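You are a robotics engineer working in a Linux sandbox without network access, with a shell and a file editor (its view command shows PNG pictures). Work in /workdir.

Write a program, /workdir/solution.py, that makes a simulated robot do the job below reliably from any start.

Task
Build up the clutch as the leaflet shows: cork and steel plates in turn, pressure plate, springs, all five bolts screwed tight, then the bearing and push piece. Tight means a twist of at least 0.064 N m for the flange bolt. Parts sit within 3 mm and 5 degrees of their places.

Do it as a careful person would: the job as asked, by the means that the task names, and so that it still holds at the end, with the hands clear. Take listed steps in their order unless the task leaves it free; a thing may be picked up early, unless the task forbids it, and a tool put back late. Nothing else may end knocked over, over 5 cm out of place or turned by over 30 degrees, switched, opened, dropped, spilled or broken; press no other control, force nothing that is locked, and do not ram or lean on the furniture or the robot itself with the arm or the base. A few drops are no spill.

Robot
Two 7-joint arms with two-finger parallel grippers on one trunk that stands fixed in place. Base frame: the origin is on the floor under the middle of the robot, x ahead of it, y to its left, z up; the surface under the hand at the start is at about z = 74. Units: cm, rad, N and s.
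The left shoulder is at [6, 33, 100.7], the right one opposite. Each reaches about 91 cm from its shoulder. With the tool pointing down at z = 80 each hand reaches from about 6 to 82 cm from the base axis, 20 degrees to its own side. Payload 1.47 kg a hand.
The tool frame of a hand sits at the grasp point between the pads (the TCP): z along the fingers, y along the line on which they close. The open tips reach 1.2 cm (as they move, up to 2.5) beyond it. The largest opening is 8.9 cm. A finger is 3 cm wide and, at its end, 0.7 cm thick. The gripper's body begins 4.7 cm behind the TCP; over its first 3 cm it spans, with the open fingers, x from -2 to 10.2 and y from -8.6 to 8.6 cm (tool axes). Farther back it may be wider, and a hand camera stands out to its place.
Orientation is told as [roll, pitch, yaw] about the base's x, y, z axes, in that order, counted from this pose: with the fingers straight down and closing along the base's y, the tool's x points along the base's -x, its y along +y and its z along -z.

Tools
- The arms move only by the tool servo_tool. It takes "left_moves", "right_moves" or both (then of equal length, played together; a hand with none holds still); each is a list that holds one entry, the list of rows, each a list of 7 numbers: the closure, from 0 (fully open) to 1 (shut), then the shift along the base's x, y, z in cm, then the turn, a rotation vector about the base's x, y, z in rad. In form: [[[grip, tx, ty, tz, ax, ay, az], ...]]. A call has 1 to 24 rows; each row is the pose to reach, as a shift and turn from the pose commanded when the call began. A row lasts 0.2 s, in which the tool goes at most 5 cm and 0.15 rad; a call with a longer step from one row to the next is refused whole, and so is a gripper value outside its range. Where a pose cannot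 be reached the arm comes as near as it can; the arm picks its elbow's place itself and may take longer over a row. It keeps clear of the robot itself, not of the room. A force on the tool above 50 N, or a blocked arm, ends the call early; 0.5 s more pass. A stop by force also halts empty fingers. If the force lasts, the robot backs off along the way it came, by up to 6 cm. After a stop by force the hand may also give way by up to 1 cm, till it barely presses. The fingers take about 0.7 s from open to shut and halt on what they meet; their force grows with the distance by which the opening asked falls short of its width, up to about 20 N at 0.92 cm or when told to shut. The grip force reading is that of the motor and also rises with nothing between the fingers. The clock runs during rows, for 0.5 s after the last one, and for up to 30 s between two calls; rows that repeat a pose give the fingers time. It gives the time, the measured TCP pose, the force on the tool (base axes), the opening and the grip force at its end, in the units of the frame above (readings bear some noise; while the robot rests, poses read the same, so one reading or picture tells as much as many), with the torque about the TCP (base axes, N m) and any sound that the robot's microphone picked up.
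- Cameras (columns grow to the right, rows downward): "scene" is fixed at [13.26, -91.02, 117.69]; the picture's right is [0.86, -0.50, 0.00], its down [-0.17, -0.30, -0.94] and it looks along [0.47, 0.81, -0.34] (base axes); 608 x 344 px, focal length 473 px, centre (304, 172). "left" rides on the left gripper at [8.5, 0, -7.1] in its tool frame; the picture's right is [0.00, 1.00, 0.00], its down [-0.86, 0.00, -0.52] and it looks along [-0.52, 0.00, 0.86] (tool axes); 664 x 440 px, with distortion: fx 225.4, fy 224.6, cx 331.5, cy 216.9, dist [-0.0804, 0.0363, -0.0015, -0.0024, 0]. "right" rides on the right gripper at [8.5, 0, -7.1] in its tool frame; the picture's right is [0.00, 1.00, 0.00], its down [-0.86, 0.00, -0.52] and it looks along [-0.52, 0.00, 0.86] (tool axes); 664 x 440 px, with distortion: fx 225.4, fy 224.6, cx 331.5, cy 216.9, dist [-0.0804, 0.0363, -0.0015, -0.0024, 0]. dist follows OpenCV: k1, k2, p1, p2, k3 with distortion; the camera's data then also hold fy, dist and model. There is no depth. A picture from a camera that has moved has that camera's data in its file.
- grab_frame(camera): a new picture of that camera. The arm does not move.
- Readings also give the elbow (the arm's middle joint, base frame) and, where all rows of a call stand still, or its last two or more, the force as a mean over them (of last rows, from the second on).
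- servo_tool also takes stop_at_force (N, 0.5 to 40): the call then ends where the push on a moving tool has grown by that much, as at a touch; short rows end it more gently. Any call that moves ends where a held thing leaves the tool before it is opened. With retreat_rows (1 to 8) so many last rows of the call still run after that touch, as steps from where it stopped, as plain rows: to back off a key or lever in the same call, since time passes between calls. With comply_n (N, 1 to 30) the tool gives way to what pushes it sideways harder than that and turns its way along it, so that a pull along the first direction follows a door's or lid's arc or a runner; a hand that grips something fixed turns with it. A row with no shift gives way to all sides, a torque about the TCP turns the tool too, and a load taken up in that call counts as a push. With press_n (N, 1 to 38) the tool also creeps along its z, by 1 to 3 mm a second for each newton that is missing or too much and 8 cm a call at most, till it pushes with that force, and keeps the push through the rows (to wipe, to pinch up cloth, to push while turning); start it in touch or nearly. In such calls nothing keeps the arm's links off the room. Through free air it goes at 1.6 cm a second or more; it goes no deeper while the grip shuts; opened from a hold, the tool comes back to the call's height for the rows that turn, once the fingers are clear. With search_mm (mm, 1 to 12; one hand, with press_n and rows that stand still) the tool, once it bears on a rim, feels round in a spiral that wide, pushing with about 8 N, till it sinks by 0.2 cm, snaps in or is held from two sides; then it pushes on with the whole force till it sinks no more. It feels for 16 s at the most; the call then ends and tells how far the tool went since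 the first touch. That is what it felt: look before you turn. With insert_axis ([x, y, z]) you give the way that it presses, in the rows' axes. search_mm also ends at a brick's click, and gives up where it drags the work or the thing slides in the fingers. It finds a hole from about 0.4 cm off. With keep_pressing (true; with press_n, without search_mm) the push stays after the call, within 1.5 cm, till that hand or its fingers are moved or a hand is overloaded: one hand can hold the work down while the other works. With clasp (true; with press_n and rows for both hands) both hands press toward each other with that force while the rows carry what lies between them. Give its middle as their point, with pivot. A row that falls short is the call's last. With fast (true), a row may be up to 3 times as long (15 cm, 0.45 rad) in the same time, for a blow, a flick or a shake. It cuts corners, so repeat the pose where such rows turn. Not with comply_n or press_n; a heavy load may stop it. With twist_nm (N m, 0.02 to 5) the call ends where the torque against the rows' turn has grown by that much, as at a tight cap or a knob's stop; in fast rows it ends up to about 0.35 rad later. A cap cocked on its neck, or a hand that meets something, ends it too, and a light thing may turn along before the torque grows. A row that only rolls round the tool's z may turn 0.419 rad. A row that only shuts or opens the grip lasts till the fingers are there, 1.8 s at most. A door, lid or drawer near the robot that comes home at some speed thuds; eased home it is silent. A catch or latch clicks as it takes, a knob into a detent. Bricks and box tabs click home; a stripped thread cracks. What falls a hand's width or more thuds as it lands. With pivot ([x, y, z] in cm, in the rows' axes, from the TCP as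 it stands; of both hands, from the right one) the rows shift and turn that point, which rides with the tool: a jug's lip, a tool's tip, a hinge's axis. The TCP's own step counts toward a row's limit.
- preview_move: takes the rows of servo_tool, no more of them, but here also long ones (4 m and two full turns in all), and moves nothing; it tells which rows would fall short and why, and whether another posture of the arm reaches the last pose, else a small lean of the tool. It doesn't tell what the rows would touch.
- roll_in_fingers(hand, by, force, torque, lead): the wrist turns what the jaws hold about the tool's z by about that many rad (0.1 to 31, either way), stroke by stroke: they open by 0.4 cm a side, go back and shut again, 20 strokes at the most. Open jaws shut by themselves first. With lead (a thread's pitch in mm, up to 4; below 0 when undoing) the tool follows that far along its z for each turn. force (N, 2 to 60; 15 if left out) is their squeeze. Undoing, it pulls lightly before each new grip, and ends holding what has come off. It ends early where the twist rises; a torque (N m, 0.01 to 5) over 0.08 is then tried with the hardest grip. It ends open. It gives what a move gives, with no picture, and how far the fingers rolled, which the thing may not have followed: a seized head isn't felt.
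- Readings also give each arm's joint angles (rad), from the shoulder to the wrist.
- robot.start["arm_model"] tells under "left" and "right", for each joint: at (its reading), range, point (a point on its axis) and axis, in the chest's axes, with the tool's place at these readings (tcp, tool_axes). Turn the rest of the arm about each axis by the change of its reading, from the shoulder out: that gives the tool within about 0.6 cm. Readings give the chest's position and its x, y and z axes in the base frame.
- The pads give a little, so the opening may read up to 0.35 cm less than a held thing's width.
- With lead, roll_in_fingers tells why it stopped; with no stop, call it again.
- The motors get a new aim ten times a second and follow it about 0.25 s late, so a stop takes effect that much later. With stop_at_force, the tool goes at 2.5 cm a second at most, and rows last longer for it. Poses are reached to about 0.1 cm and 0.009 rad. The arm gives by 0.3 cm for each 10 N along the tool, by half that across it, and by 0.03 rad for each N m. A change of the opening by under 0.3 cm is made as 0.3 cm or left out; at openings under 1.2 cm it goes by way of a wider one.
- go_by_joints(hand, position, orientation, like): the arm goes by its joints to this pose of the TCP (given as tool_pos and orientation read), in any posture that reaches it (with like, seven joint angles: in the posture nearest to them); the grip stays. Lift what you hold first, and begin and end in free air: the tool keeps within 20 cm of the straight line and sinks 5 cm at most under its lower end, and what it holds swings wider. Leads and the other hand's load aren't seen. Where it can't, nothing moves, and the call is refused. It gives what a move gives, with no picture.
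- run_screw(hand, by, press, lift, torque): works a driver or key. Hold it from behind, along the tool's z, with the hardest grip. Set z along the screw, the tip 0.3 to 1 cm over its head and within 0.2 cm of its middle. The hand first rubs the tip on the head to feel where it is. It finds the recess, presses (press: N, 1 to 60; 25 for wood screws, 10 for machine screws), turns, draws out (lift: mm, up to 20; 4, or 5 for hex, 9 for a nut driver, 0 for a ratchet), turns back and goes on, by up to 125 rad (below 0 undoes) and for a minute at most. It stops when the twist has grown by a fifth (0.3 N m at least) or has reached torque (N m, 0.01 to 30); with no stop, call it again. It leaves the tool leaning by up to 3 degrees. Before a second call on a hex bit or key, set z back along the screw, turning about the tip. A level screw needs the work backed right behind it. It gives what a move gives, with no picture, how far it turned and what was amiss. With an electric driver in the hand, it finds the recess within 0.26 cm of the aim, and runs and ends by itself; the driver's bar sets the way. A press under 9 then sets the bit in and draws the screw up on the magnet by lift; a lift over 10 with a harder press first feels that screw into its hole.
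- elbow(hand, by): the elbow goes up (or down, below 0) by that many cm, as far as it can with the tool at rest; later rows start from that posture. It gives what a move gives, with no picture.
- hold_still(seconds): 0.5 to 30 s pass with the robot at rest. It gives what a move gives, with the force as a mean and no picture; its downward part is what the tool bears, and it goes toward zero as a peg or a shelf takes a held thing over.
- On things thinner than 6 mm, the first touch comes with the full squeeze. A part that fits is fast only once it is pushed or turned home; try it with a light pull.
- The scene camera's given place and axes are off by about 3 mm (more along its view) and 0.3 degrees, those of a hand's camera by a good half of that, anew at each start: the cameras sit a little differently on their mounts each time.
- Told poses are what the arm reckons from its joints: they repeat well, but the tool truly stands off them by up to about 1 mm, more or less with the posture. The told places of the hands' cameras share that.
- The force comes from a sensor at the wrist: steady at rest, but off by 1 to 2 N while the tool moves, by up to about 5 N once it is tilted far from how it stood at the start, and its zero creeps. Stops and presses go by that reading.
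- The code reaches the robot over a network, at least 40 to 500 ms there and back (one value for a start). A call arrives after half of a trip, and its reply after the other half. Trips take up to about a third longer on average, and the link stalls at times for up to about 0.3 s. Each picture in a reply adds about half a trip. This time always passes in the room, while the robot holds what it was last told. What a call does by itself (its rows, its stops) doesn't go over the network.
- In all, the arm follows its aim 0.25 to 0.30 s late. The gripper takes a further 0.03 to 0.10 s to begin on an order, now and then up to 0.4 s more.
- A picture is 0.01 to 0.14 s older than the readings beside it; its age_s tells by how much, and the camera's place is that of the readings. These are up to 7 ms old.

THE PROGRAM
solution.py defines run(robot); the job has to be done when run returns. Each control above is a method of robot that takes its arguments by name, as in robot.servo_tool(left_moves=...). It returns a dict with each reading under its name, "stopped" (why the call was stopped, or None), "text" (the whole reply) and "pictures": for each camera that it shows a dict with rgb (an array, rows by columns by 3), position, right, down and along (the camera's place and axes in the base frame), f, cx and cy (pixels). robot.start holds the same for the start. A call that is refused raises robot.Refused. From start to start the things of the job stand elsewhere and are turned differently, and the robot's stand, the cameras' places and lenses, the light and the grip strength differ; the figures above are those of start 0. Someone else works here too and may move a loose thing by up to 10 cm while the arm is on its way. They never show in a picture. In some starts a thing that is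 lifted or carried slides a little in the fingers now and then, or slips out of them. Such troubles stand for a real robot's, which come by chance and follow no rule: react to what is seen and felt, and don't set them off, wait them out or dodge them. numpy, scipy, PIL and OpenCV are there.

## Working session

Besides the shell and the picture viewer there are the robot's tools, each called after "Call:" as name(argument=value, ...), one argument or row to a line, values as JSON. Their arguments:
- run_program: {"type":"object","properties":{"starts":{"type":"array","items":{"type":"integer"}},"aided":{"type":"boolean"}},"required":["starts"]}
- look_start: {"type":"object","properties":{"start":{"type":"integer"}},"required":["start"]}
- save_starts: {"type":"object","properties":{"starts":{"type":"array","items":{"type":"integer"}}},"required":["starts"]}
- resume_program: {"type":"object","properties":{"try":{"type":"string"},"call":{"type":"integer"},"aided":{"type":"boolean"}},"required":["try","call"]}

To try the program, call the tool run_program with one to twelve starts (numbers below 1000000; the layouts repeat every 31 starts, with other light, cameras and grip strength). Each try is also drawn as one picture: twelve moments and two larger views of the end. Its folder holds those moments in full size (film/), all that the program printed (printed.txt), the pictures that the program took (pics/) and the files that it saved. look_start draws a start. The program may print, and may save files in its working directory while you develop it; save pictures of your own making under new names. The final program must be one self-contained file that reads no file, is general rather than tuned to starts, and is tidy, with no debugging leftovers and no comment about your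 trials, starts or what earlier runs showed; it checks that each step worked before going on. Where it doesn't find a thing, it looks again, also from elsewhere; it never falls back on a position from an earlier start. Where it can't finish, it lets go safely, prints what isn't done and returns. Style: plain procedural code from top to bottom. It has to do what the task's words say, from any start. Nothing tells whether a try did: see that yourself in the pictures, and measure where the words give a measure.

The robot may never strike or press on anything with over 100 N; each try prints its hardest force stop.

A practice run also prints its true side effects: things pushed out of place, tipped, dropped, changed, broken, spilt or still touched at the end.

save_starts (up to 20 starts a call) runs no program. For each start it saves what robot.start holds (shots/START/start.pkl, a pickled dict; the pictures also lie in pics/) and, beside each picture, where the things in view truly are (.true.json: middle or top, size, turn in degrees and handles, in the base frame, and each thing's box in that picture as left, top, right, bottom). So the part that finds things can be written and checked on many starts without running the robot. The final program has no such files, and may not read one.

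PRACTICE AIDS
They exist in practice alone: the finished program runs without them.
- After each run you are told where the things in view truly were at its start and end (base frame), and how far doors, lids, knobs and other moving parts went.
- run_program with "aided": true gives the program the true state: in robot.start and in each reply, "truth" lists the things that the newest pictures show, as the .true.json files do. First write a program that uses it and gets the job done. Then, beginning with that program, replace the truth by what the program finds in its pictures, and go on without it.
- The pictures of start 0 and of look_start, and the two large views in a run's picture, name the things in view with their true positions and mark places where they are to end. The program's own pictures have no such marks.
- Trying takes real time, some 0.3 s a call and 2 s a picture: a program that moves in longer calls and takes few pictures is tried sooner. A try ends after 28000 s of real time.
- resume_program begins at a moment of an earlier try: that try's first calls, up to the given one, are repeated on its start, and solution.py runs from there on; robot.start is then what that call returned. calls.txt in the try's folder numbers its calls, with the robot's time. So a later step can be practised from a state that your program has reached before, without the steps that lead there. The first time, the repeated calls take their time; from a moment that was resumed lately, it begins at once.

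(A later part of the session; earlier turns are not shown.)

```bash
    paint_hull(view, base, corners((-8.8, 8.8, -8.8, 8.8, 0, BASE_TOP - BENCH)) @ turn_z(world.basket.yaw).T + world.basket.centre)
    for points in world.boards:
        paint_hull(view, board, points)
    mat, wood, red = (cv2.dilate(view.share[name], disc(2)) for name in ('mat', 'wood', 'red'))
    seams = np.maximum(np.minimum(mat * (1 - board), np.maximum(wood, red * base)), np.minimum(wood, red * base))
    seal = view.share['red'] * (1 - base)
    metal = cv2.add(view.share['grey'], cv2.add(seal, view.share['mat'] * board))
    metal = cv2.morphologyEx(cv2.subtract(metal, seams), cv2.MORPH_OPEN, disc(1))
    if kind == 'bearing':
        metal = np.maximum(metal, cv2.morphologyEx(metal * mask, cv2.MORPH_CLOSE, disc(4)) * base)
        mask = np.maximum(mask, cv2.dilate(opened(seal > 200, .5).astype(np.uint8), disc(2)) * view.free)
    return metal, mask


''')
sub(B,"view.share['dark'] = (view.share['grey'] * np.clip","view.share['dark'] = (cv2.add(view.share['grey'], view.share['mat']) * np.clip")
between(C,"    distance = distances(sizes[:, :3], axes)[0]","def on_basket(",'''    return costs.min(), sizes[0, :3], axes[0], overlap(bundles, spacing, shape, sizes[0, :3], axes[0], sizes[0, 3].clip(-.12, .12))


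def overlap(bundles, spacing, shape, centre, axis, grow=0.):
    """The share that a shape's silhouettes and what is seen there have in common."""
    seen = np.concatenate([values for _, _, values in bundles])
    distance = np.concatenate([outside(shape, centre[None], axis[None], origin, rays)[0] for origin, rays, _ in bundles]) - grow
    return float(seen[distance < 0].sum() / (np.maximum(distance < 0, seen)[distance < 1.].sum() + .3 / spacing ** 2))


''')
sub(C,'''    for part in parts:
        part.dark = tint(views, part, 'dark', .3)
''','''    for part in parts:
        part.rivals, part.dark = dict(zip(kinds, parts)), tint(views, part, 'dark', .3)
''')
sub(C,'''                    found.append(part)
    return found
''','''                    found.append(part)
    return found
''')
open(C,'a').write('''

def sort_out(parts):
    """Names the small parts so that they match, as well as they can, those that the job still needs."""
    needed = [kind for kind in world.to_fit if kind in SMALL]
    scores = np.array([[part.rivals[kind].fit if kind in part.rivals else 0 for kind in needed] for part in parts])
    parts = list(parts)
    for row, column in zip(*linear_sum_assignment(-scores.reshape(len(parts), len(needed)))):
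        if scores[row, column] > .35:
            parts[row] = parts[row].rivals[needed[column]]
    return parts
''')
E
python p1.py && cat > e_job.py.new <<'E'


# ---------------------------------------------------------------- taking stock

def truth_of(kind, p):  #D
    names = {'cork': 'cork', 'steel': 'steel', 'plate': 'pressure', 'spring': 'spring', 'bolt': 'bolt', 'bearing': 'bearing', 'push piece': 'push'}  #D
    found = [t for t in world.truth or [] if names[kind] in t['name'] and norm(np.array(t['centre']) - p) < 3]  #D
    t = found and min(found, key=lambda t: norm(np.array(t['centre']) - p))  #D
    return 'TRUTH %s yaw %d tilt %d' % (np.round(np.array(t['centre']) - p, 2).tolist(), t['yaw'], t['tilt']) if t else ''  #D
def tell(what, part):  #D
    log(what, part.kind, part.centre, 'tilt %d yaw %d fit %.2f pic %d' % (np.degrees(np.arccos(min(part.axis[2], 1))), np.degrees(part.yaw), part.fit, world.count), truth_of(part.kind, part.centre))  #D
def survey_views(middle):
    """Pictures from straight above the bench; their places vary from round to round."""
    views, shift = [], 4 * polar(2.4 * world.surveys) * (world.surveys > 0)
    R = turn_z(PI) @ turn([0, .547, 0]) @ POINTING_DOWN
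    world.surveys += 1
    for hand in sorted(SIDE, key=lambda hand: -norm(pose(hand)[0] - PARKED[hand][0])):
        for x, y in ((-12, 40), (9, 40), (9, 13), (-12, 13)):
            p = np.array([middle[0] + x, middle[1] * .6 + y * SIDE[hand], 103]) - R @ CAMERA_AT
            p = next((q for q in (p + shift, p, p - [4, 0, 0]) if posture(hand, q, R) is not None), None)
            if p is not None:
                travel(hand, p, R, 2.8)
                views.append(look(hand))
    return views


def map_bench(views):
    flat = find_flat(views)
    rings = [part for part in flat if part.kind in RINGS]
    places = rings + [rack for rack in world.racks if all(norm(level(rack.centre - ring.centre)) > 4 for ring in rings)]
    racks = [find_rack(views_of(views, level(place.centre) + WOOD_TOP * UP, 3), place, flat) for place in places]
    world.racks = [rack for rack in racks if rack]
    map_ground(views, flat)
    world.parts = flat


def missing(kind):
    """Whether fewer loose parts of a kind are known than the job still needs."""
    return sum(part.kind == kind for part in world.parts) < world.to_fit.count(kind)


def survey(views=None):
    """Looks over the whole bench and lists the loose parts anew."""
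    views = views or survey_views(world.basket.centre)
    map_bench(views)
    for kind in filter(missing, REPEATS):
        fallen = find_fallen(views, kind, world.parts)
        if fallen: tell(' fallen', fallen)  #D
        world.parts += [fallen] if fallen else []
    small = find_small(views, obstacles(), map_points(BENCH))
    small = [part for part in small if part.fit > .5 + .1 * max(abs(part.centre[1] - world.basket.centre[1]) - 50, 0)]
    world.parts, world.stale = sort_out(world.parts + small), False
    log('SURVEY', 'pic', world.count, *['%s%s' % (part.kind[:3], np.round(part.centre[:2]).astype(int).tolist()) for part in world.parts], 'MISSING', [k for k in set(world.to_fit) if missing(k)])  #D


def get_bearings():
    """Finds the basket, calibrates both hand cameras on its posts and takes stock."""
    first = [make_view(hand, world.robot.start['pictures'][hand], pose(hand), gap(hand)) for hand in SIDE if not world.surveys]
    basket = world.basket or (find_basket(first) if first else None)
    for hand in SIDE:
        if not go_by_joints(hand, PARKED[hand][0] + 2 * UP, PARKED[hand][1]):
            park(hand)
    views = survey_views(basket.centre if basket else np.array([60., 0, 0]))
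    world.basket = find_basket(views)
    if not world.basket:
        raise Setback('the clutch basket is not to be seen')
    map_bench(views)
    centres = {}
    for hand in ('right', 'left'):
        near = views_of([view for view in views if view.hand == hand], posts().mean(0), 2)
        if not calibrate(hand, look_round(hand, viewpoints(hand, posts().mean(0))[1]) + near):
            world.tried_at.append(world.basket.centre)
            raise Setback('the posts are not to be made out')
        centres[hand] = world.basket.centre.copy()
    world.basket.centre = (centres['left'] + centres['right']) / 2
    world.offset = {hand: centre - world.basket.centre for hand, centre in centres.items()}
    for view in views:
        aim(view, world.correction[view.hand])
    survey(views)
    return True


def forget(part):
    world.parts = [other for other in world.parts if other is not part]


def inspect(part, hand):
    """Looks closely at a small part and at what lies round it. Returns the part as it is now, and the pictures."""
    cost, spots = viewpoints(hand, part.centre, part)
    if cost > 2.6:
        other_cost, other_spots = viewpoints(OTHER[hand], part.centre, part)
        if other_cost < cost - .5:
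            hand, spots = OTHER[hand], other_spots
    views = look_round(hand, spots)
    if not views:
        raise Setback(f'the {part.kind} cannot be seen closely')
    world.parts = [other for other in world.parts if other.kind not in SMALL or norm(other.centre - part.centre) > 3]
    x, y = cell_of(part.centre)
    found = find_small(views, obstacles(), map_points(BENCH)[max(x - 26, 0):x + 27, max(y - 26, 0):y + 27])
    world.parts = sort_out(world.parts + [other for other in found if other.fit > .55])
    alike = [other for other in world.parts if other.kind == part.kind and norm(other.centre - part.centre) < 3]
    if not alike:
        log('   not found; saw', [(o.kind, o.centre.round(1).tolist(), round(o.fit, 2)) for o in found], 'pic', world.count)  #D
        raise Setback(f'the {part.kind} is not where it was')
    return min(alike, key=lambda other: norm(other.centre - part.centre)), views


def look_again(hand, part, views):
    """Refines a part's place with one more picture; it must still be there."""
    views.append(look(hand))
    before = part.centre
    if part.kind in SMALL:
        others = obstacles(part)
        fit_small(views, part, others)
        bundles, spacing = rays_round(views[-1:], part, others)
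        shape = SHAPES[part.kind][:-1] if socketed(part) else SHAPES[part.kind]
        shown = np.sum(outside(shape, part.centre[None], part.axis[None], *bundles[0][:2]) < 0) * spacing ** 2
        there = part.fit > .5 and (shown < .8 or overlap(bundles, spacing, shape, part.centre, part.axis) > .5)
        log('   last view', shown, overlap(bundles, spacing, shape, part.centre, part.axis))  #D
    else:
        there = fit_flat(views[-1:], part, [other for other in obstacles(part) if not on_basket(part, 13) or other.kind in SMALL]).fit > .6
    tell(' hover', part)  #D
    if not there or norm(part.centre - before) > 1.5:
        raise Setback(f'the {part.kind} has moved')


# ---------------------------------------------------------------- handling

def lower(hand, p, R, step=.2, force=3):
    """Goes gently to a pose; returns how far short of it a touch stopped the hand."""
    stopped = move(hand, p, R, step=step, stop_at_force=force)['stopped']
    check_hold(hand)
    return float(norm(pose(hand)[0] - p)) if stopped else 0.


def let_go(hand, by=.8):
    held, world.held[hand] = world.held[hand], None
    move(hand, opening=max(gap(hand) + by, 1.6), rest=1)
    return held


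def approach(part, seat):
    """Looks at a part and hovers over it, ready to grip. Returns the part as it is now, and the plan if there is one."""
    views, plan = [], plan_grip(part, seat)
    if part.kind in SMALL:
        part, views = inspect(part, plan[0] if plan else 'left' if part.centre[1] > 0 else 'right')
        tell(' seen', part)  #D
        plan = plan_grip(part, seat)
    for looks in range(4):
        if not plan:
            break
        hand, grip, _ = plan
        hover = grip.p + UP * (1.3 + max(np.vstack(hulls(part))[:, 2].max() - grip.p[2] + tip_reach(grip.width), 0) + 1.5 * norm(grip.R[:2, 2]))
        if looks and views[-1].hand == hand and norm(pose(hand)[0] - hover) < 1.2 and angle_between(pose(hand)[1], grip.R) < .3:
            break
        travel(hand, hover, grip.R, grip.opening)
        if looks < 3:
            look_again(hand, part, views)
            plan = plan_grip(part, seat)
    return part, plan


def take(part, hand, grip):
    """Goes down, grips a part and lifts it."""
    log(' grip', hand, grip.use, 'lean %.2f cost %.1f open %.1f rise %.2f' % (np.arccos(-grip.R[2, 2]), grip.cost, grip.opening, grip.rise), grip.p)  #D
    world.failed_grips.append((grip.p, grip.R))
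    ring = part.kind in RINGS
    near = grip.p - grip.R[:, 2] * ring
    move(hand, level(near) + UP * max(pose(hand)[0][2] - .8, grip.p[2] + 1), grip.R, grip.opening)
    settle(hand, level(near) + UP * pose(hand)[0][2], grip.R, .07)
    if ring and norm(grip.R[:2, 2]) > .3:
        lower(hand, near, grip.R, .3)
    flush = ring and grip.rise > .15
    short = lower(hand, grip.p - .4 * UP * flush, grip.R, .3 - .15 * flush) - .4 * flush
    p, R = pose(hand)
    if short < .3:
        move(hand, opening=0, **(dict(press_n=5, rest=5) if flush else {}))
    log(' shut', 'short', short, 'gap', gap(hand), 'of', grip.width, pose(hand)[0] - grip.p, world.readings[hand + '_contact_force'])  #D
    least, most = (.4, grip.width + .45) if grip.use == 'rough' else (1, 2.25) if ring else grip.width + np.array([-.25, .25])
    if short >= .3 or not least < gap(hand) < most:
        move(hand, opening=grip.opening)
        move(hand, pose(hand)[0] + 3 * UP)
        raise Setback(f'the grip on the {part.kind} failed')
    forget(part)
    world.held[hand] = hold_of(part, grip, p, R)
    world.held[hand].width = gap(hand)
    move(hand, p + 3.5 * UP, R, step=.7)
    check_hold(hand)
    world.failed_grips.pop()


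def pick(part, seat):
    """Takes a part up, or else a neighbour that leaves no room for that. Returns the hand and what it is to do next."""
    for _ in range(3):
        world.tried_at.append(part.centre)
        part, plan = approach(part, seat)
        if plan:
            take(part, *plan[:2])
            world.tried_at.pop()
            return plan[0], plan[2]
        near = [other for other in world.parts if other.kind in SMALL and 0 < norm(other.centre - part.centre) < 9]
        if not near:
            break
        part, seat = min(near, key=lambda other: tries(other.centre) + norm(other.centre - part.centre) / 9), None
    raise Setback(f'there is no room to grip the {part.kind}')


def measure_hold(hand, view):
    """Corrects, from a picture of this hand's camera, how the part sits in the fingers. False if it is not made out."""
    held, (p, R) = world.held[hand], view.tool
    part = as_held(held, p, R)
    tell('  expected', part)  #D
    if held.kind in SMALL:
        axis, pinch = part.axis, p + R[:, 2] * (tip_reach(held.width) - .3)
        lever = (pinch - part.centre) @ axis
        pivot = part.centre + lever * axis
        bundles, spacing = rays_round([view], part, obstacles())

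        def prior(centres, axes):
            return np.hstack([(centres + lever * axes - pivot) @ R * [3, 15, 10], (axes - axis) @ R * [3, 30, 3]])

        if len(bundles[0][2]) < 150:
            return False
        swings = np.array([turn(R[:, 1] * angle) @ axis for angle in (0, -.3, .3, -.6, .6)])
        _, part.centre, axis_found, part.fit = match_silhouettes(bundles, spacing, SHAPES[held.kind], part.centre, swings, prior)
        set_attitude(part, turn_onto(axis, axis_found) @ attitude(part))
    else:
        fit_flat([view], part)
    tell('  measured', part)  #D
    if part.fit > .62:
        held.centre, held.axes = R.T @ (part.centre - p), R.T @ attitude(part)
    return part.fit > .62


def pass_over(giver):
    """Hands a part that is held by its side to the other hand, which takes it by its top."""
    held, taker, meeting = world.held[giver], OTHER[giver], np.array([41., 0., 90.])
    half = np.arccos(-held.axes[2, 2]) / 2
    giving, taking = (np.array([0, -SIDE[hand] * np.sin(half), -np.cos(half)]) for hand in (giver, taker))
    R, Q = frame(-taking, giving), frame([1, 0, 0], taking)
    travel(giver, meeting - R @ held.centre, R)
    settle(giver, meeting - R @ held.centre, R, .08)
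    measure_hold(giver, look(giver))
    wanted = end_hold(held.kind)
    p = as_held(held, *pose(giver)).centre - Q @ wanted.centre
    try:
        travel(taker, p - 5 * taking, Q, wanted.width + 1.4, alone=False)
        move(taker, p - 1.6 * taking, Q, step=1.5)
        settle(taker, p - 1.6 * taking, Q, .07)
        short = lower(taker, p, Q, .3, 4)
        wanted.centre = pose(taker)[1].T @ (as_held(held, *pose(giver)).centre - pose(taker)[0]) * [1, 0, 1]
        move(taker, opening=0)
        log(' pass', 'short', short, pose(taker)[0] - p, 'gap', gap(taker), world.readings[taker + '_contact_force'])  #D
        if short > .4 or abs(gap(taker) - wanted.width) > .3:
            move(taker, opening=wanted.width + 1.4)
            raise Setback(f'the {held.kind} was not taken over')
        world.held[taker] = wanted
        let_go(giver, 1.4)
    finally:
        leaver = giver if world.held[taker] else taker
        move(leaver, pose(leaver)[0] - 6 * pose(leaver)[1][:, 2], step=1.5)
        park(leaver)
    check_hold(taker)
    return taker


def set_down(hand):
    """Lays the held part on free mat where both hands reach it."""
    held = world.held[hand]
    spot = clear_spot(held.kind)
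    rest = rest_pose(hand, held, pose(hand)[1], spot, heights(obstacles()))
    _, p, R = rest or (0, spot + UP * (tip_reach(held.width) + 1), straight_down(hand, spot))
    travel(hand, p + 2 * UP, R)
    lower(hand, p - .1 * UP, R, .25)
    part = as_held(let_go(hand, 1.4), *pose(hand))
    part.centre[2] += BENCH - lowest(SHAPES[part.kind], part.centre, part.axis)
    part.rivals = {part.kind: part}
    move(hand, pose(hand)[0] + 4 * UP, step=1.5)
    world.parts.append(part)
    log(' set down', part.kind, part.centre, part.axis)  #D


def empty_hands():
    for hand in SIDE:
        if world.held[hand] and gap(hand) < world.held[hand].width * .55:
            world.held[hand] = None
        if world.held[hand]:
            move(hand, pose(hand)[0] + 3 * UP, step=1.5)
            set_down(hand)


# ---------------------------------------------------------------- putting parts in

def seat_offset(view, part):
    """Where this picture shows the basket, against where it is thought to be."""
    view.free = view.free * (1 - painted(view, [part] + [other for other in world.fitted if other.kind == 'bolt'], .1))
    numbers, places = sight_posts(view, .3)
    shift = np.median(places - posts()[numbers], 0) if len(numbers) > 1 else np.zeros(3)
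    log('  posts', numbers, shift)  #D
    return shift * (norm(shift) < .25)


def poke(hand, p, R, start, force):
    """Lowers the tool straight down from a height toward p; returns where a touch or the end of the way finds it."""
    if pose(hand)[0][2] < start - .1:
        move(hand, level(pose(hand)[0]) + UP * start)
    settle(hand, level(p) + UP * start, R, .04)
    lower(hand, p, R, .15, force)
    return pose(hand)[0]


def feel_in(hand, p, R, entry):
    """Lowers a part to p. While it stops at the height where it would enter, tries the likeliest place not yet tried."""
    held, play = world.held[hand], 2.5 if world.held[hand].kind == 'plate' else 1
    if held.kind == 'bolt':
        rim = poke(hand, p + .36 * R[:, 1] - .3 * UP, R, entry + .7, 2.5)[2]
        log('  rim', rim - entry)  #D
        if rim < entry - .3:
            rim = max(rim, poke(hand, p - .36 * R[:, 1] - .3 * UP, R, entry + .7, 2.5)[2])
        sight = R @ (held.centre + [0, 0, 1.1] - CAMERA_AT)
        p, entry = level(p + sight / sight[2] * (rim - entry)) + UP * (rim - .6), rim
    offsets = play * np.dstack([*np.mgrid[-.5:.51:.02, -.5:.51:.02], np.zeros((51, 51))])
    odds = (1 + ((offsets @ R[:, :2] / [.17, .13] / play) ** 2).sum(2)) ** -2.5
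    for _ in range(10):
        offset = offsets[np.unravel_index(cv2.GaussianBlur(odds, (0, 0), 2.5).argmax(), odds.shape)]
        reached = poke(hand, p + offset, R, entry + .45, 6)
        log('  feel', (reached - p) @ R[:, :2], 'depth', entry - reached[2], world.readings[hand + '_contact_force'])  #D
        if reached[2] < entry - min(.6, .42 * (entry - p[2])):
            return True
        odds *= np.where(norm(offsets - level(reached - p)) < .11 * play, .03, 1) * np.where(norm(offsets - offset) < .06 * play, .4, 1)
    return False


def thread_on(hand, p, R, entry):
    """Lowers a spring over its post and into the plate's cup, feeling round where it is stopped."""
    poke(hand, p, R, entry + .6, 8)
    for _ in range(2):
        log('  thread', (pose(hand)[0] - p) @ R[:, :2], 'depth', entry - pose(hand)[0][2], 'of', entry - p[2])  #D
        if pose(hand)[0][2] > p[2] + .25:
            move(hand, rest=4, press_n=5, search_mm=3, insert_axis=[0, 0, -1])
            check_hold(hand)
    return entry - pose(hand)[0][2] > min(2.1, entry - p[2] - .3) and norm(level(pose(hand)[0] - p)) < .75


def aim_at(hand, seat, firmly):
    """The pose in which to let the held part go, the tool's height at its entry, and a place above that."""
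    held = world.held[hand]
    found = seat_pose(hand, held, seat, joints(hand)[6] * (held.kind != 'bolt' or firmly), 3 if firmly else .15)
    if not found:
        raise Setback(f'the {held.kind} is held askew')
    p, R = found
    entry = ENTRY[held.kind] - (R @ held.centre)[2]
    return p, R, entry, level(p) + UP * (max(entry, p[2]) + (3 if held.kind in RINGS else 1.3))


def seat_part(hand, seat):
    """Brings the held part over its seat, puts it in and lets go."""
    held = world.held[hand]
    for _ in range(3):
        R = aim_at(hand, seat, False)[1]
        place = showing_place(hand, R) if held.kind in SMALL else None
        if place is not None:
            travel(hand, place, R)
        measure_hold(hand, look(hand))
        p, R, entry, hover = aim_at(hand, seat, held.kind in SMALL)
        travel(hand, hover, R)
        view = look(hand)
        if held.kind not in SMALL and not measure_hold(hand, view):
            move(hand, hover + 4 * UP - 4 * R[:, 0], R)
            measure_hold(hand, look(hand))
        p, R, entry, hover = aim_at(hand, seat, True)
        p = p + seat_offset(view, as_held(held, *view.tool))
        if angle_between(pose(hand)[1], R) > .25 or norm(pose(hand)[0] - hover) > 2:
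            travel(hand, hover, R)
        log(' seat', hand, p, 'entry', entry, 'lean %.2f q7 %.1f' % (np.arccos(-R[2, 2]), joints(hand)[6]))  #D
        if p[2] > entry - .15 or held.kind in RINGS:
            settle(hand, p + UP, R)
            done = lower(hand, p - .15 * UP * (held.kind in RINGS), R, .15, 2.5) < .9
            log('  lowered', pose(hand)[0] - p)  #D
        else:
            done = (thread_on if held.kind == 'spring' else feel_in)(hand, p, R, entry)
        if done:
            let_go(hand, .7)
            world.placed = True
        move(hand, level(pose(hand)[0]) + UP * max(pose(hand)[0][2] + 3.5 * done, hover[2]), step=1.2)
        if done:
            return
    raise Setback(f'the {held.kind} does not go in')


def nearest_hand(p):
    """The hand that is closest to a place over the basket, of those that reach it pointing down."""
    return min(SIDE, key=lambda hand: norm(pose(hand)[0] - p) + 99 * (not reaches(hand, p, straight_down(hand, p), 4)))


def look_into_basket():
    middle = world.basket.centre + 6.5 * UP
    hand = nearest_hand(middle + 8 * UP)
    R = straight_down(hand, middle) @ turn([0, .3, 0])
    travel(hand, middle - R @ (17 * CAMERA_LOOKS + CAMERA_AT), R, WIDEST)
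    return look(hand)


def work_down(ring, turned):
    """Turns and centres a ring that hangs on the basket's rim with both finger tips, so that it drops."""
    p = level(ring.centre) + UP * (WALL_TOP - .7 + tip_reach(WIDEST))
    hand = nearest_hand(p)
    R = turn_z(turned) @ straight_down(hand, p)
    travel(hand, p + 2.5 * UP, R, WIDEST)
    settle(hand, p + 1.8 * UP, R)
    lower(hand, p, R, .15, 2.5)
    p, shift = pose(hand)[0], level(world.basket.centre - ring.centre)
    angle = wrap(world.basket.yaw - ring.yaw, 2 * PI / REPEATS[ring.kind]) * (2.2 if ring.kind == 'cork' else 1)
    steps = [(p + min(2 * s, 1) * shift, turn_z(s * angle) @ R) for s in np.linspace(0, 1, 11)[1:]]
    steps += [(p + shift + polar(1.5 * s, .1), turn_z(angle + .15 * np.sin(s)) @ R) for s in np.linspace(0, 2 * PI, 13)[1:]]
    follow(hand, steps, press_n=2)
    move(hand, level(pose(hand)[0]) + UP * (p[2] + 2.5), step=1.)


def ring_seated(kind):
    """Whether a ring of this kind lies on top of the stack; one that hangs on the rim is helped down."""
    for turned in (0, 1.1, -1.1, .5):
        view = look_into_basket()
        ring = fit_flat([view], thing(kind, level(world.basket.centre) + UP * (ENTRY[kind] - .3)))
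        tell(' rim', ring)  #D
        if ring.fit < .66 or ring.centre[2] < 79.8:
            wall = circle(5.3, 48, 79.5 - .25 * (sum(other in RINGS for other in world.to_fit) - 1)) + level(world.basket.centre)
            brown = np.mean(sample(view.share['wood'], project(view, wall)) > 100)
            log('  brown', brown)  #D
            return brown > .35 if kind == 'cork' else brown < .15
        if norm(level(ring.centre - world.basket.centre)) > .9 or (kind == 'cork' and turned < 0):
            return False
        work_down(ring, turned)
    raise Setback(f'the {kind} plate hangs on the rim')


def feel_top(kind, seat):
    """Touches a seat from above with shut fingers. Returns the hand, and how much higher than a fitted part it is met."""
    p = level(seat) + UP * (TOP[kind] + tip_reach(0))
    hand = nearest_hand(p)
    R = straight_down(hand, p)
    travel(hand, p + UP * (4.5 if kind == 'plate' else 2.2), R, 0)
    settle(hand, level(p) + UP * pose(hand)[0][2], R, .1)
    lower(hand, p - .6 * UP, R, .25, 2.5)
    log('  top', kind, pose(hand)[0] - p)  #D
    return hand, pose(hand)[0][2] - p[2]


def tighten(hand, seat):
    """Screws the bolt that stands in a post's bore in; True once the twist has risen to that of a tight bolt."""
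    p = level(seat) + UP * (SEATED['bolt'] + .3 + tip_reach(1.2))
    R = straight_down(hand, p)
    move(hand, p + 1.6 * UP, R, 2.6, rest=2)
    settle(hand, p + 1.2 * UP, R)
    if lower(hand, p, R) > .3:
        return False
    for _ in range(3):
        reply = call('roll_in_fingers', hand=hand, by=31, lead=1., torque=.1)
        log('  rolled', [l[:200] for l in reply['text'].split('\n') if 'roll' in l], pose(hand)[0] - p, gap(hand))  #D
        if reply['stopped']:
            break
    world.closure[hand] = 1 - gap(hand) / WIDEST
    move(hand, pose(hand)[0] + 3 * UP, step=1.5)
    return 'twist' in (reply['stopped'] or '')


def seated(kind, seat):
    """Whether a part is home in its seat. One that is nearly there is helped in, and a bolt is screwed tight."""
    if kind in RINGS:
        return ring_seated(kind)
    tight = kind != 'bolt'
    for _ in range(4):
        hand, high = feel_top(kind, seat)
        if high > .27 and kind != 'bolt':
            move(hand, rest=4, press_n=5, search_mm=3, insert_axis=[0, 0, -1])
        move(hand, pose(hand)[0] + 2.5 * UP, step=1.5)
        if high < -.27 or (high < .27 and tight):
            break
        if kind == 'bolt' and high < 1.1:
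            tight = tighten(hand, seat)
    if abs(high) > .27 or not tight:
        return False
    if kind == 'spring':
        view = look(hand)
        coils = level(seat) + np.r_[circle(.7, 12, 82.3), circle(.7, 12, 81.7)]
        log('  blue', sample(view.share['blue'], project(view, coils)).mean() / 255)  #D
        return sample(view.share['blue'], project(view, coils)).mean() > 80
    return True


# ---------------------------------------------------------------- the job

def lying_on(ring):
    """A small part that would be lifted with a ring or the plate, or None."""
    inner, outer = (0, 5.8) if ring.kind == 'plate' else (4.5, 6.05)
    for part in world.parts:
        if part.kind in SMALL:
            points = (np.vstack([*hulls(part), part.centre]) - ring.centre) @ attitude(ring)
            if ((norm(points[:, :2]) > inner) & (norm(points[:, :2]) < outer) & (points[:, 2] > 0)).any():
                return part


def choose(kind):
    """The loose part of a kind that is in the way on the basket, or else promises the least trouble; or None."""
    def trouble(part):
        awkward = 1 - abs(part.axis[2]) if kind in SMALL else bool(lying_on(part)) - 9 * on_basket(part, 12.5)
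        return tries(part.centre) + norm(part.centre - world.basket.centre) / 100 + (1 - part.fit) * 2 + awkward
    return min((part for part in world.parts if part.kind == kind), key=trouble, default=None)


def attempt(kind, seat):
    """One go at a step; True once the part is found to be home."""
    empty_hands()
    if world.stale:
        survey()
    if not world.placed and missing(kind) and seated(kind, seat):
        return True
    if not world.placed:
        part = choose(kind)
        if not part:
            raise Setback(f'no {kind} is to be seen')
        log('TRY', kind, part.centre, tries(part.centre))  #D
        in_the_way = lying_on(part) if kind not in SMALL else None
        hand, purpose = pick(in_the_way or part, None if in_the_way else seat)
        if purpose == 'rest':
            set_down(hand)
            return False
        seat_part(pass_over(hand) if purpose == 'pass' else hand, seat)
    home = seated(kind, seat)
    world.placed = False
    if not home:
        raise Setback(f'the {kind} is not in its seat')
    return True


def persist(step, *arguments, times=12):
    """Repeats a step till it has worked; after a setback the bench is looked over anew."""
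    for _ in range(times):
        try:
            if step(*arguments):
                return True
        except (Setback, world.robot.Refused) as setback:
            print('Setback:', setback)
            log('SETBACK', setback)  #D
            world.stale = True
        except Exception:  #D
            import traceback; log('CRASH', traceback.format_exc()); world.stale = True  #D
    return False


def withdraw():
    empty_hands()
    for hand in SIDE:
        park(hand)
    return True


def run(robot):
    vars(world).update(
        robot=robot, readings=dict(robot.start), arms=robot.start['arm_model'], chest=np.array(robot.start['chest position']),
        closure=dict.fromkeys(SIDE, 0.), held=dict.fromkeys(SIDE), correction=dict.fromkeys(SIDE, np.zeros(6)),
        mat_colour=dict.fromkeys(SIDE, (-.32, -.12, 80)), offset=dict.fromkeys(SIDE, np.zeros(3)), basket=None, ground=None,
        mat=False, racks=[], parts=[], fitted=[], failed_grips=[], tried_at=[], surveys=0, stale=True, placed=False,
        to_fit=['cork', 'steel'] * 3 + ['cork', 'plate'] + ['spring'] * 5 + ['bolt'] * 5 + ['bearing', 'push piece'])
    world.meta, world.count, world.truth = [], 0, None  #D
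    if persist(get_bearings, times=4):
        while world.to_fit:
            kind = world.to_fit[0]
            seat = posts()[5 - world.to_fit.count(kind)] if kind in ('spring', 'bolt') else world.basket.centre
            log('== STEP', 20 - len(world.to_fit), kind)  #D
            open('state_%d.pkl' % (20 - len(world.to_fit)), 'wb').write(zlib.compress(pickle.dumps({'at': world.readings['time'], **{k: v for k, v in vars(world).items() if k not in ('robot', 'readings', 'meta', 'count', 'results', 'candidates')}})))  #D
            if not persist(attempt, kind, seat):
                break
            if kind not in RINGS:
                world.fitted.append(thing(kind, level(seat) + UP * (82.75 if kind == 'bolt' else SEATED[kind]), yaw=world.basket.yaw))
            world.to_fit.pop(0)
            world.stale |= kind == 'plate'
    persist(withdraw, times=3)
    print('Not done: ' + ', '.join(world.to_fit) if world.to_fit else 'The clutch is built up.')
E
mv e_job.py.new e_job.py; cat > p2.py <<'E'
from sub import *
sub(C,'''def on_basket(part):
    return norm(level(part.centre - world.basket.centre)) < 7.3
''','''def on_basket(part, within=7.3):
    return norm(level(part.centre - world.basket.centre)) < within


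def socketed(part):
    """Whether a bolt or the push piece stands in a hole of the holder."""
    return part.kind in HEADED and part.axis[2] > .99 and part.centre[2] < world.ground[cell_of(part.centre)] + .6
''')
sub(C,'''        socketed = tilt == 0 and part.kind in HEADED and np.median(around[:3]) > WOOD_TOP - .1
        shown = shape[:-1] if socketed else shape
''','''        in_hole = tilt == 0 and part.kind in HEADED and np.median(around[:3]) > WOOD_TOP - .1
        shown = shape[:-1] if in_hole else shape
''')
sub(D,"""'bearing': 82.3, 'push piece': 82.8}
""","""'bearing': 82.3, 'push piece': 82.8}
# The height of the highest thing over a seat once its part is home.
TOP = {'plate': 82.3, 'spring': 82.65, 'bolt': 83.85, 'bearing': 82.8, 'push piece': 84.}
""")
sub(D,'''    count, options = REPEATS.get(held.kind, 18), []
''','''    count, options, terrain = REPEATS.get(held.kind, 18), [], world.seat_terrain
''')
sub(D,"clearance(world.seat_terrain, p, R, points), 0)","clearance(terrain, p, R, points), 0)")
sub(C,"BASE_TOP, WOOD_TOP","BASE_TOP, WOOD_TOP")
sub(C,"WALL_TOP, POST_TOP, BOSS_TOP = 80.7, 82.57, 82.3","WALL_TOP, POST_TOP = 80.7, 82.57")
E
python p2.py; cat > mkresume.py <<'E'
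"""usage: mkresume.py RUN STEP [LAST] [extra.py] -> builds solution.py that resumes there; prints the call number"""
import sys,pickle,base64,zlib,os,re,glob
run,step=sys.argv[1],int(sys.argv[2]); last=int(sys.argv[3]) if len(sys.argv)>3 else 99
folder=glob.glob(f'/workdir/runs/{run}')[0]
raw=open(f'{folder}/state_{step}.pkl','rb').read(); t=pickle.loads(zlib.decompress(raw))['at']
calls=[l.split() for l in open(folder+'/calls.txt') if re.match(r'\d+ ',l)]
print('call',[c[:3] for c in calls if abs(float(c[1])-t)<.45], t)
open('x_resume.py','w').write((open(sys.argv[4]).read() if len(sys.argv)>4 else '')+f'''
import base64
STATE=pickle.loads(zlib.decompress(base64.b64decode({base64.b64encode(raw)!r})))
_run0,_attempt0=run,attempt
def get_bearings():
    vars(world).update(STATE); world.to_fit=world.to_fit[len(world.to_fit)-{20-step}:]; world.seat_terrain=heights(fixtures())
    if not hasattr(world,'boards'):
        world.boards=[]
        for p in world.parts: p.rivals={{p.kind:p}}
    return True
def attempt(kind,seat):
    if 20-len(world.to_fit)>{last}: raise SystemExit
    return _attempt0(kind,seat)
def run(robot):
    robot.start.setdefault('arm_model',STATE['arms'])
    try: _run0(robot)
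    except SystemExit: pass
''')
os.system('./build.sh x_resume.py')
E
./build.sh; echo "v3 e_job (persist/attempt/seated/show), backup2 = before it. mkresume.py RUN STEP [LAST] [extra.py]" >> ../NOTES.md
```

```text
1800 ../solution.py
```

```bash
cd /workdir; ls dev; wc -l dev/[a-e]_*.py
```

```text
a_motion.py
all_truth.txt
b_views.py
base.py
build.sh
c_find.py
d1.py
d_plan.py
dv.py
e1.py
e2.py
e3.py
e4.py
e5.py
e6.py
e7.py
e_job.py
flatcases.pkl
kin.py
lg.sh
m1.py
mkresume.py
p1.py
p2.py
pics.py
show.py
sub.py
t1.py
t10.py
t11.py
t12.py
t13.py
t14.py
t15.py
t16.py
t17.py
t18.py
t19.py
t2.py
t20.py
t21.py
t22.py
t23.py
t24.py
t25.py
t26.py
t27.py
t28.py
t3.py
t4.py
t5.py
t6.py
t7.py
t8.py
t9.py
util.py
v1.py
x_hang.py
x_probe.py
x_resume.py
  224 dev/a_motion.py
   75 dev/b_views.py
  592 dev/c_find.py
  330 dev/d_plan.py
  579 dev/e_job.py
 1800 total
```

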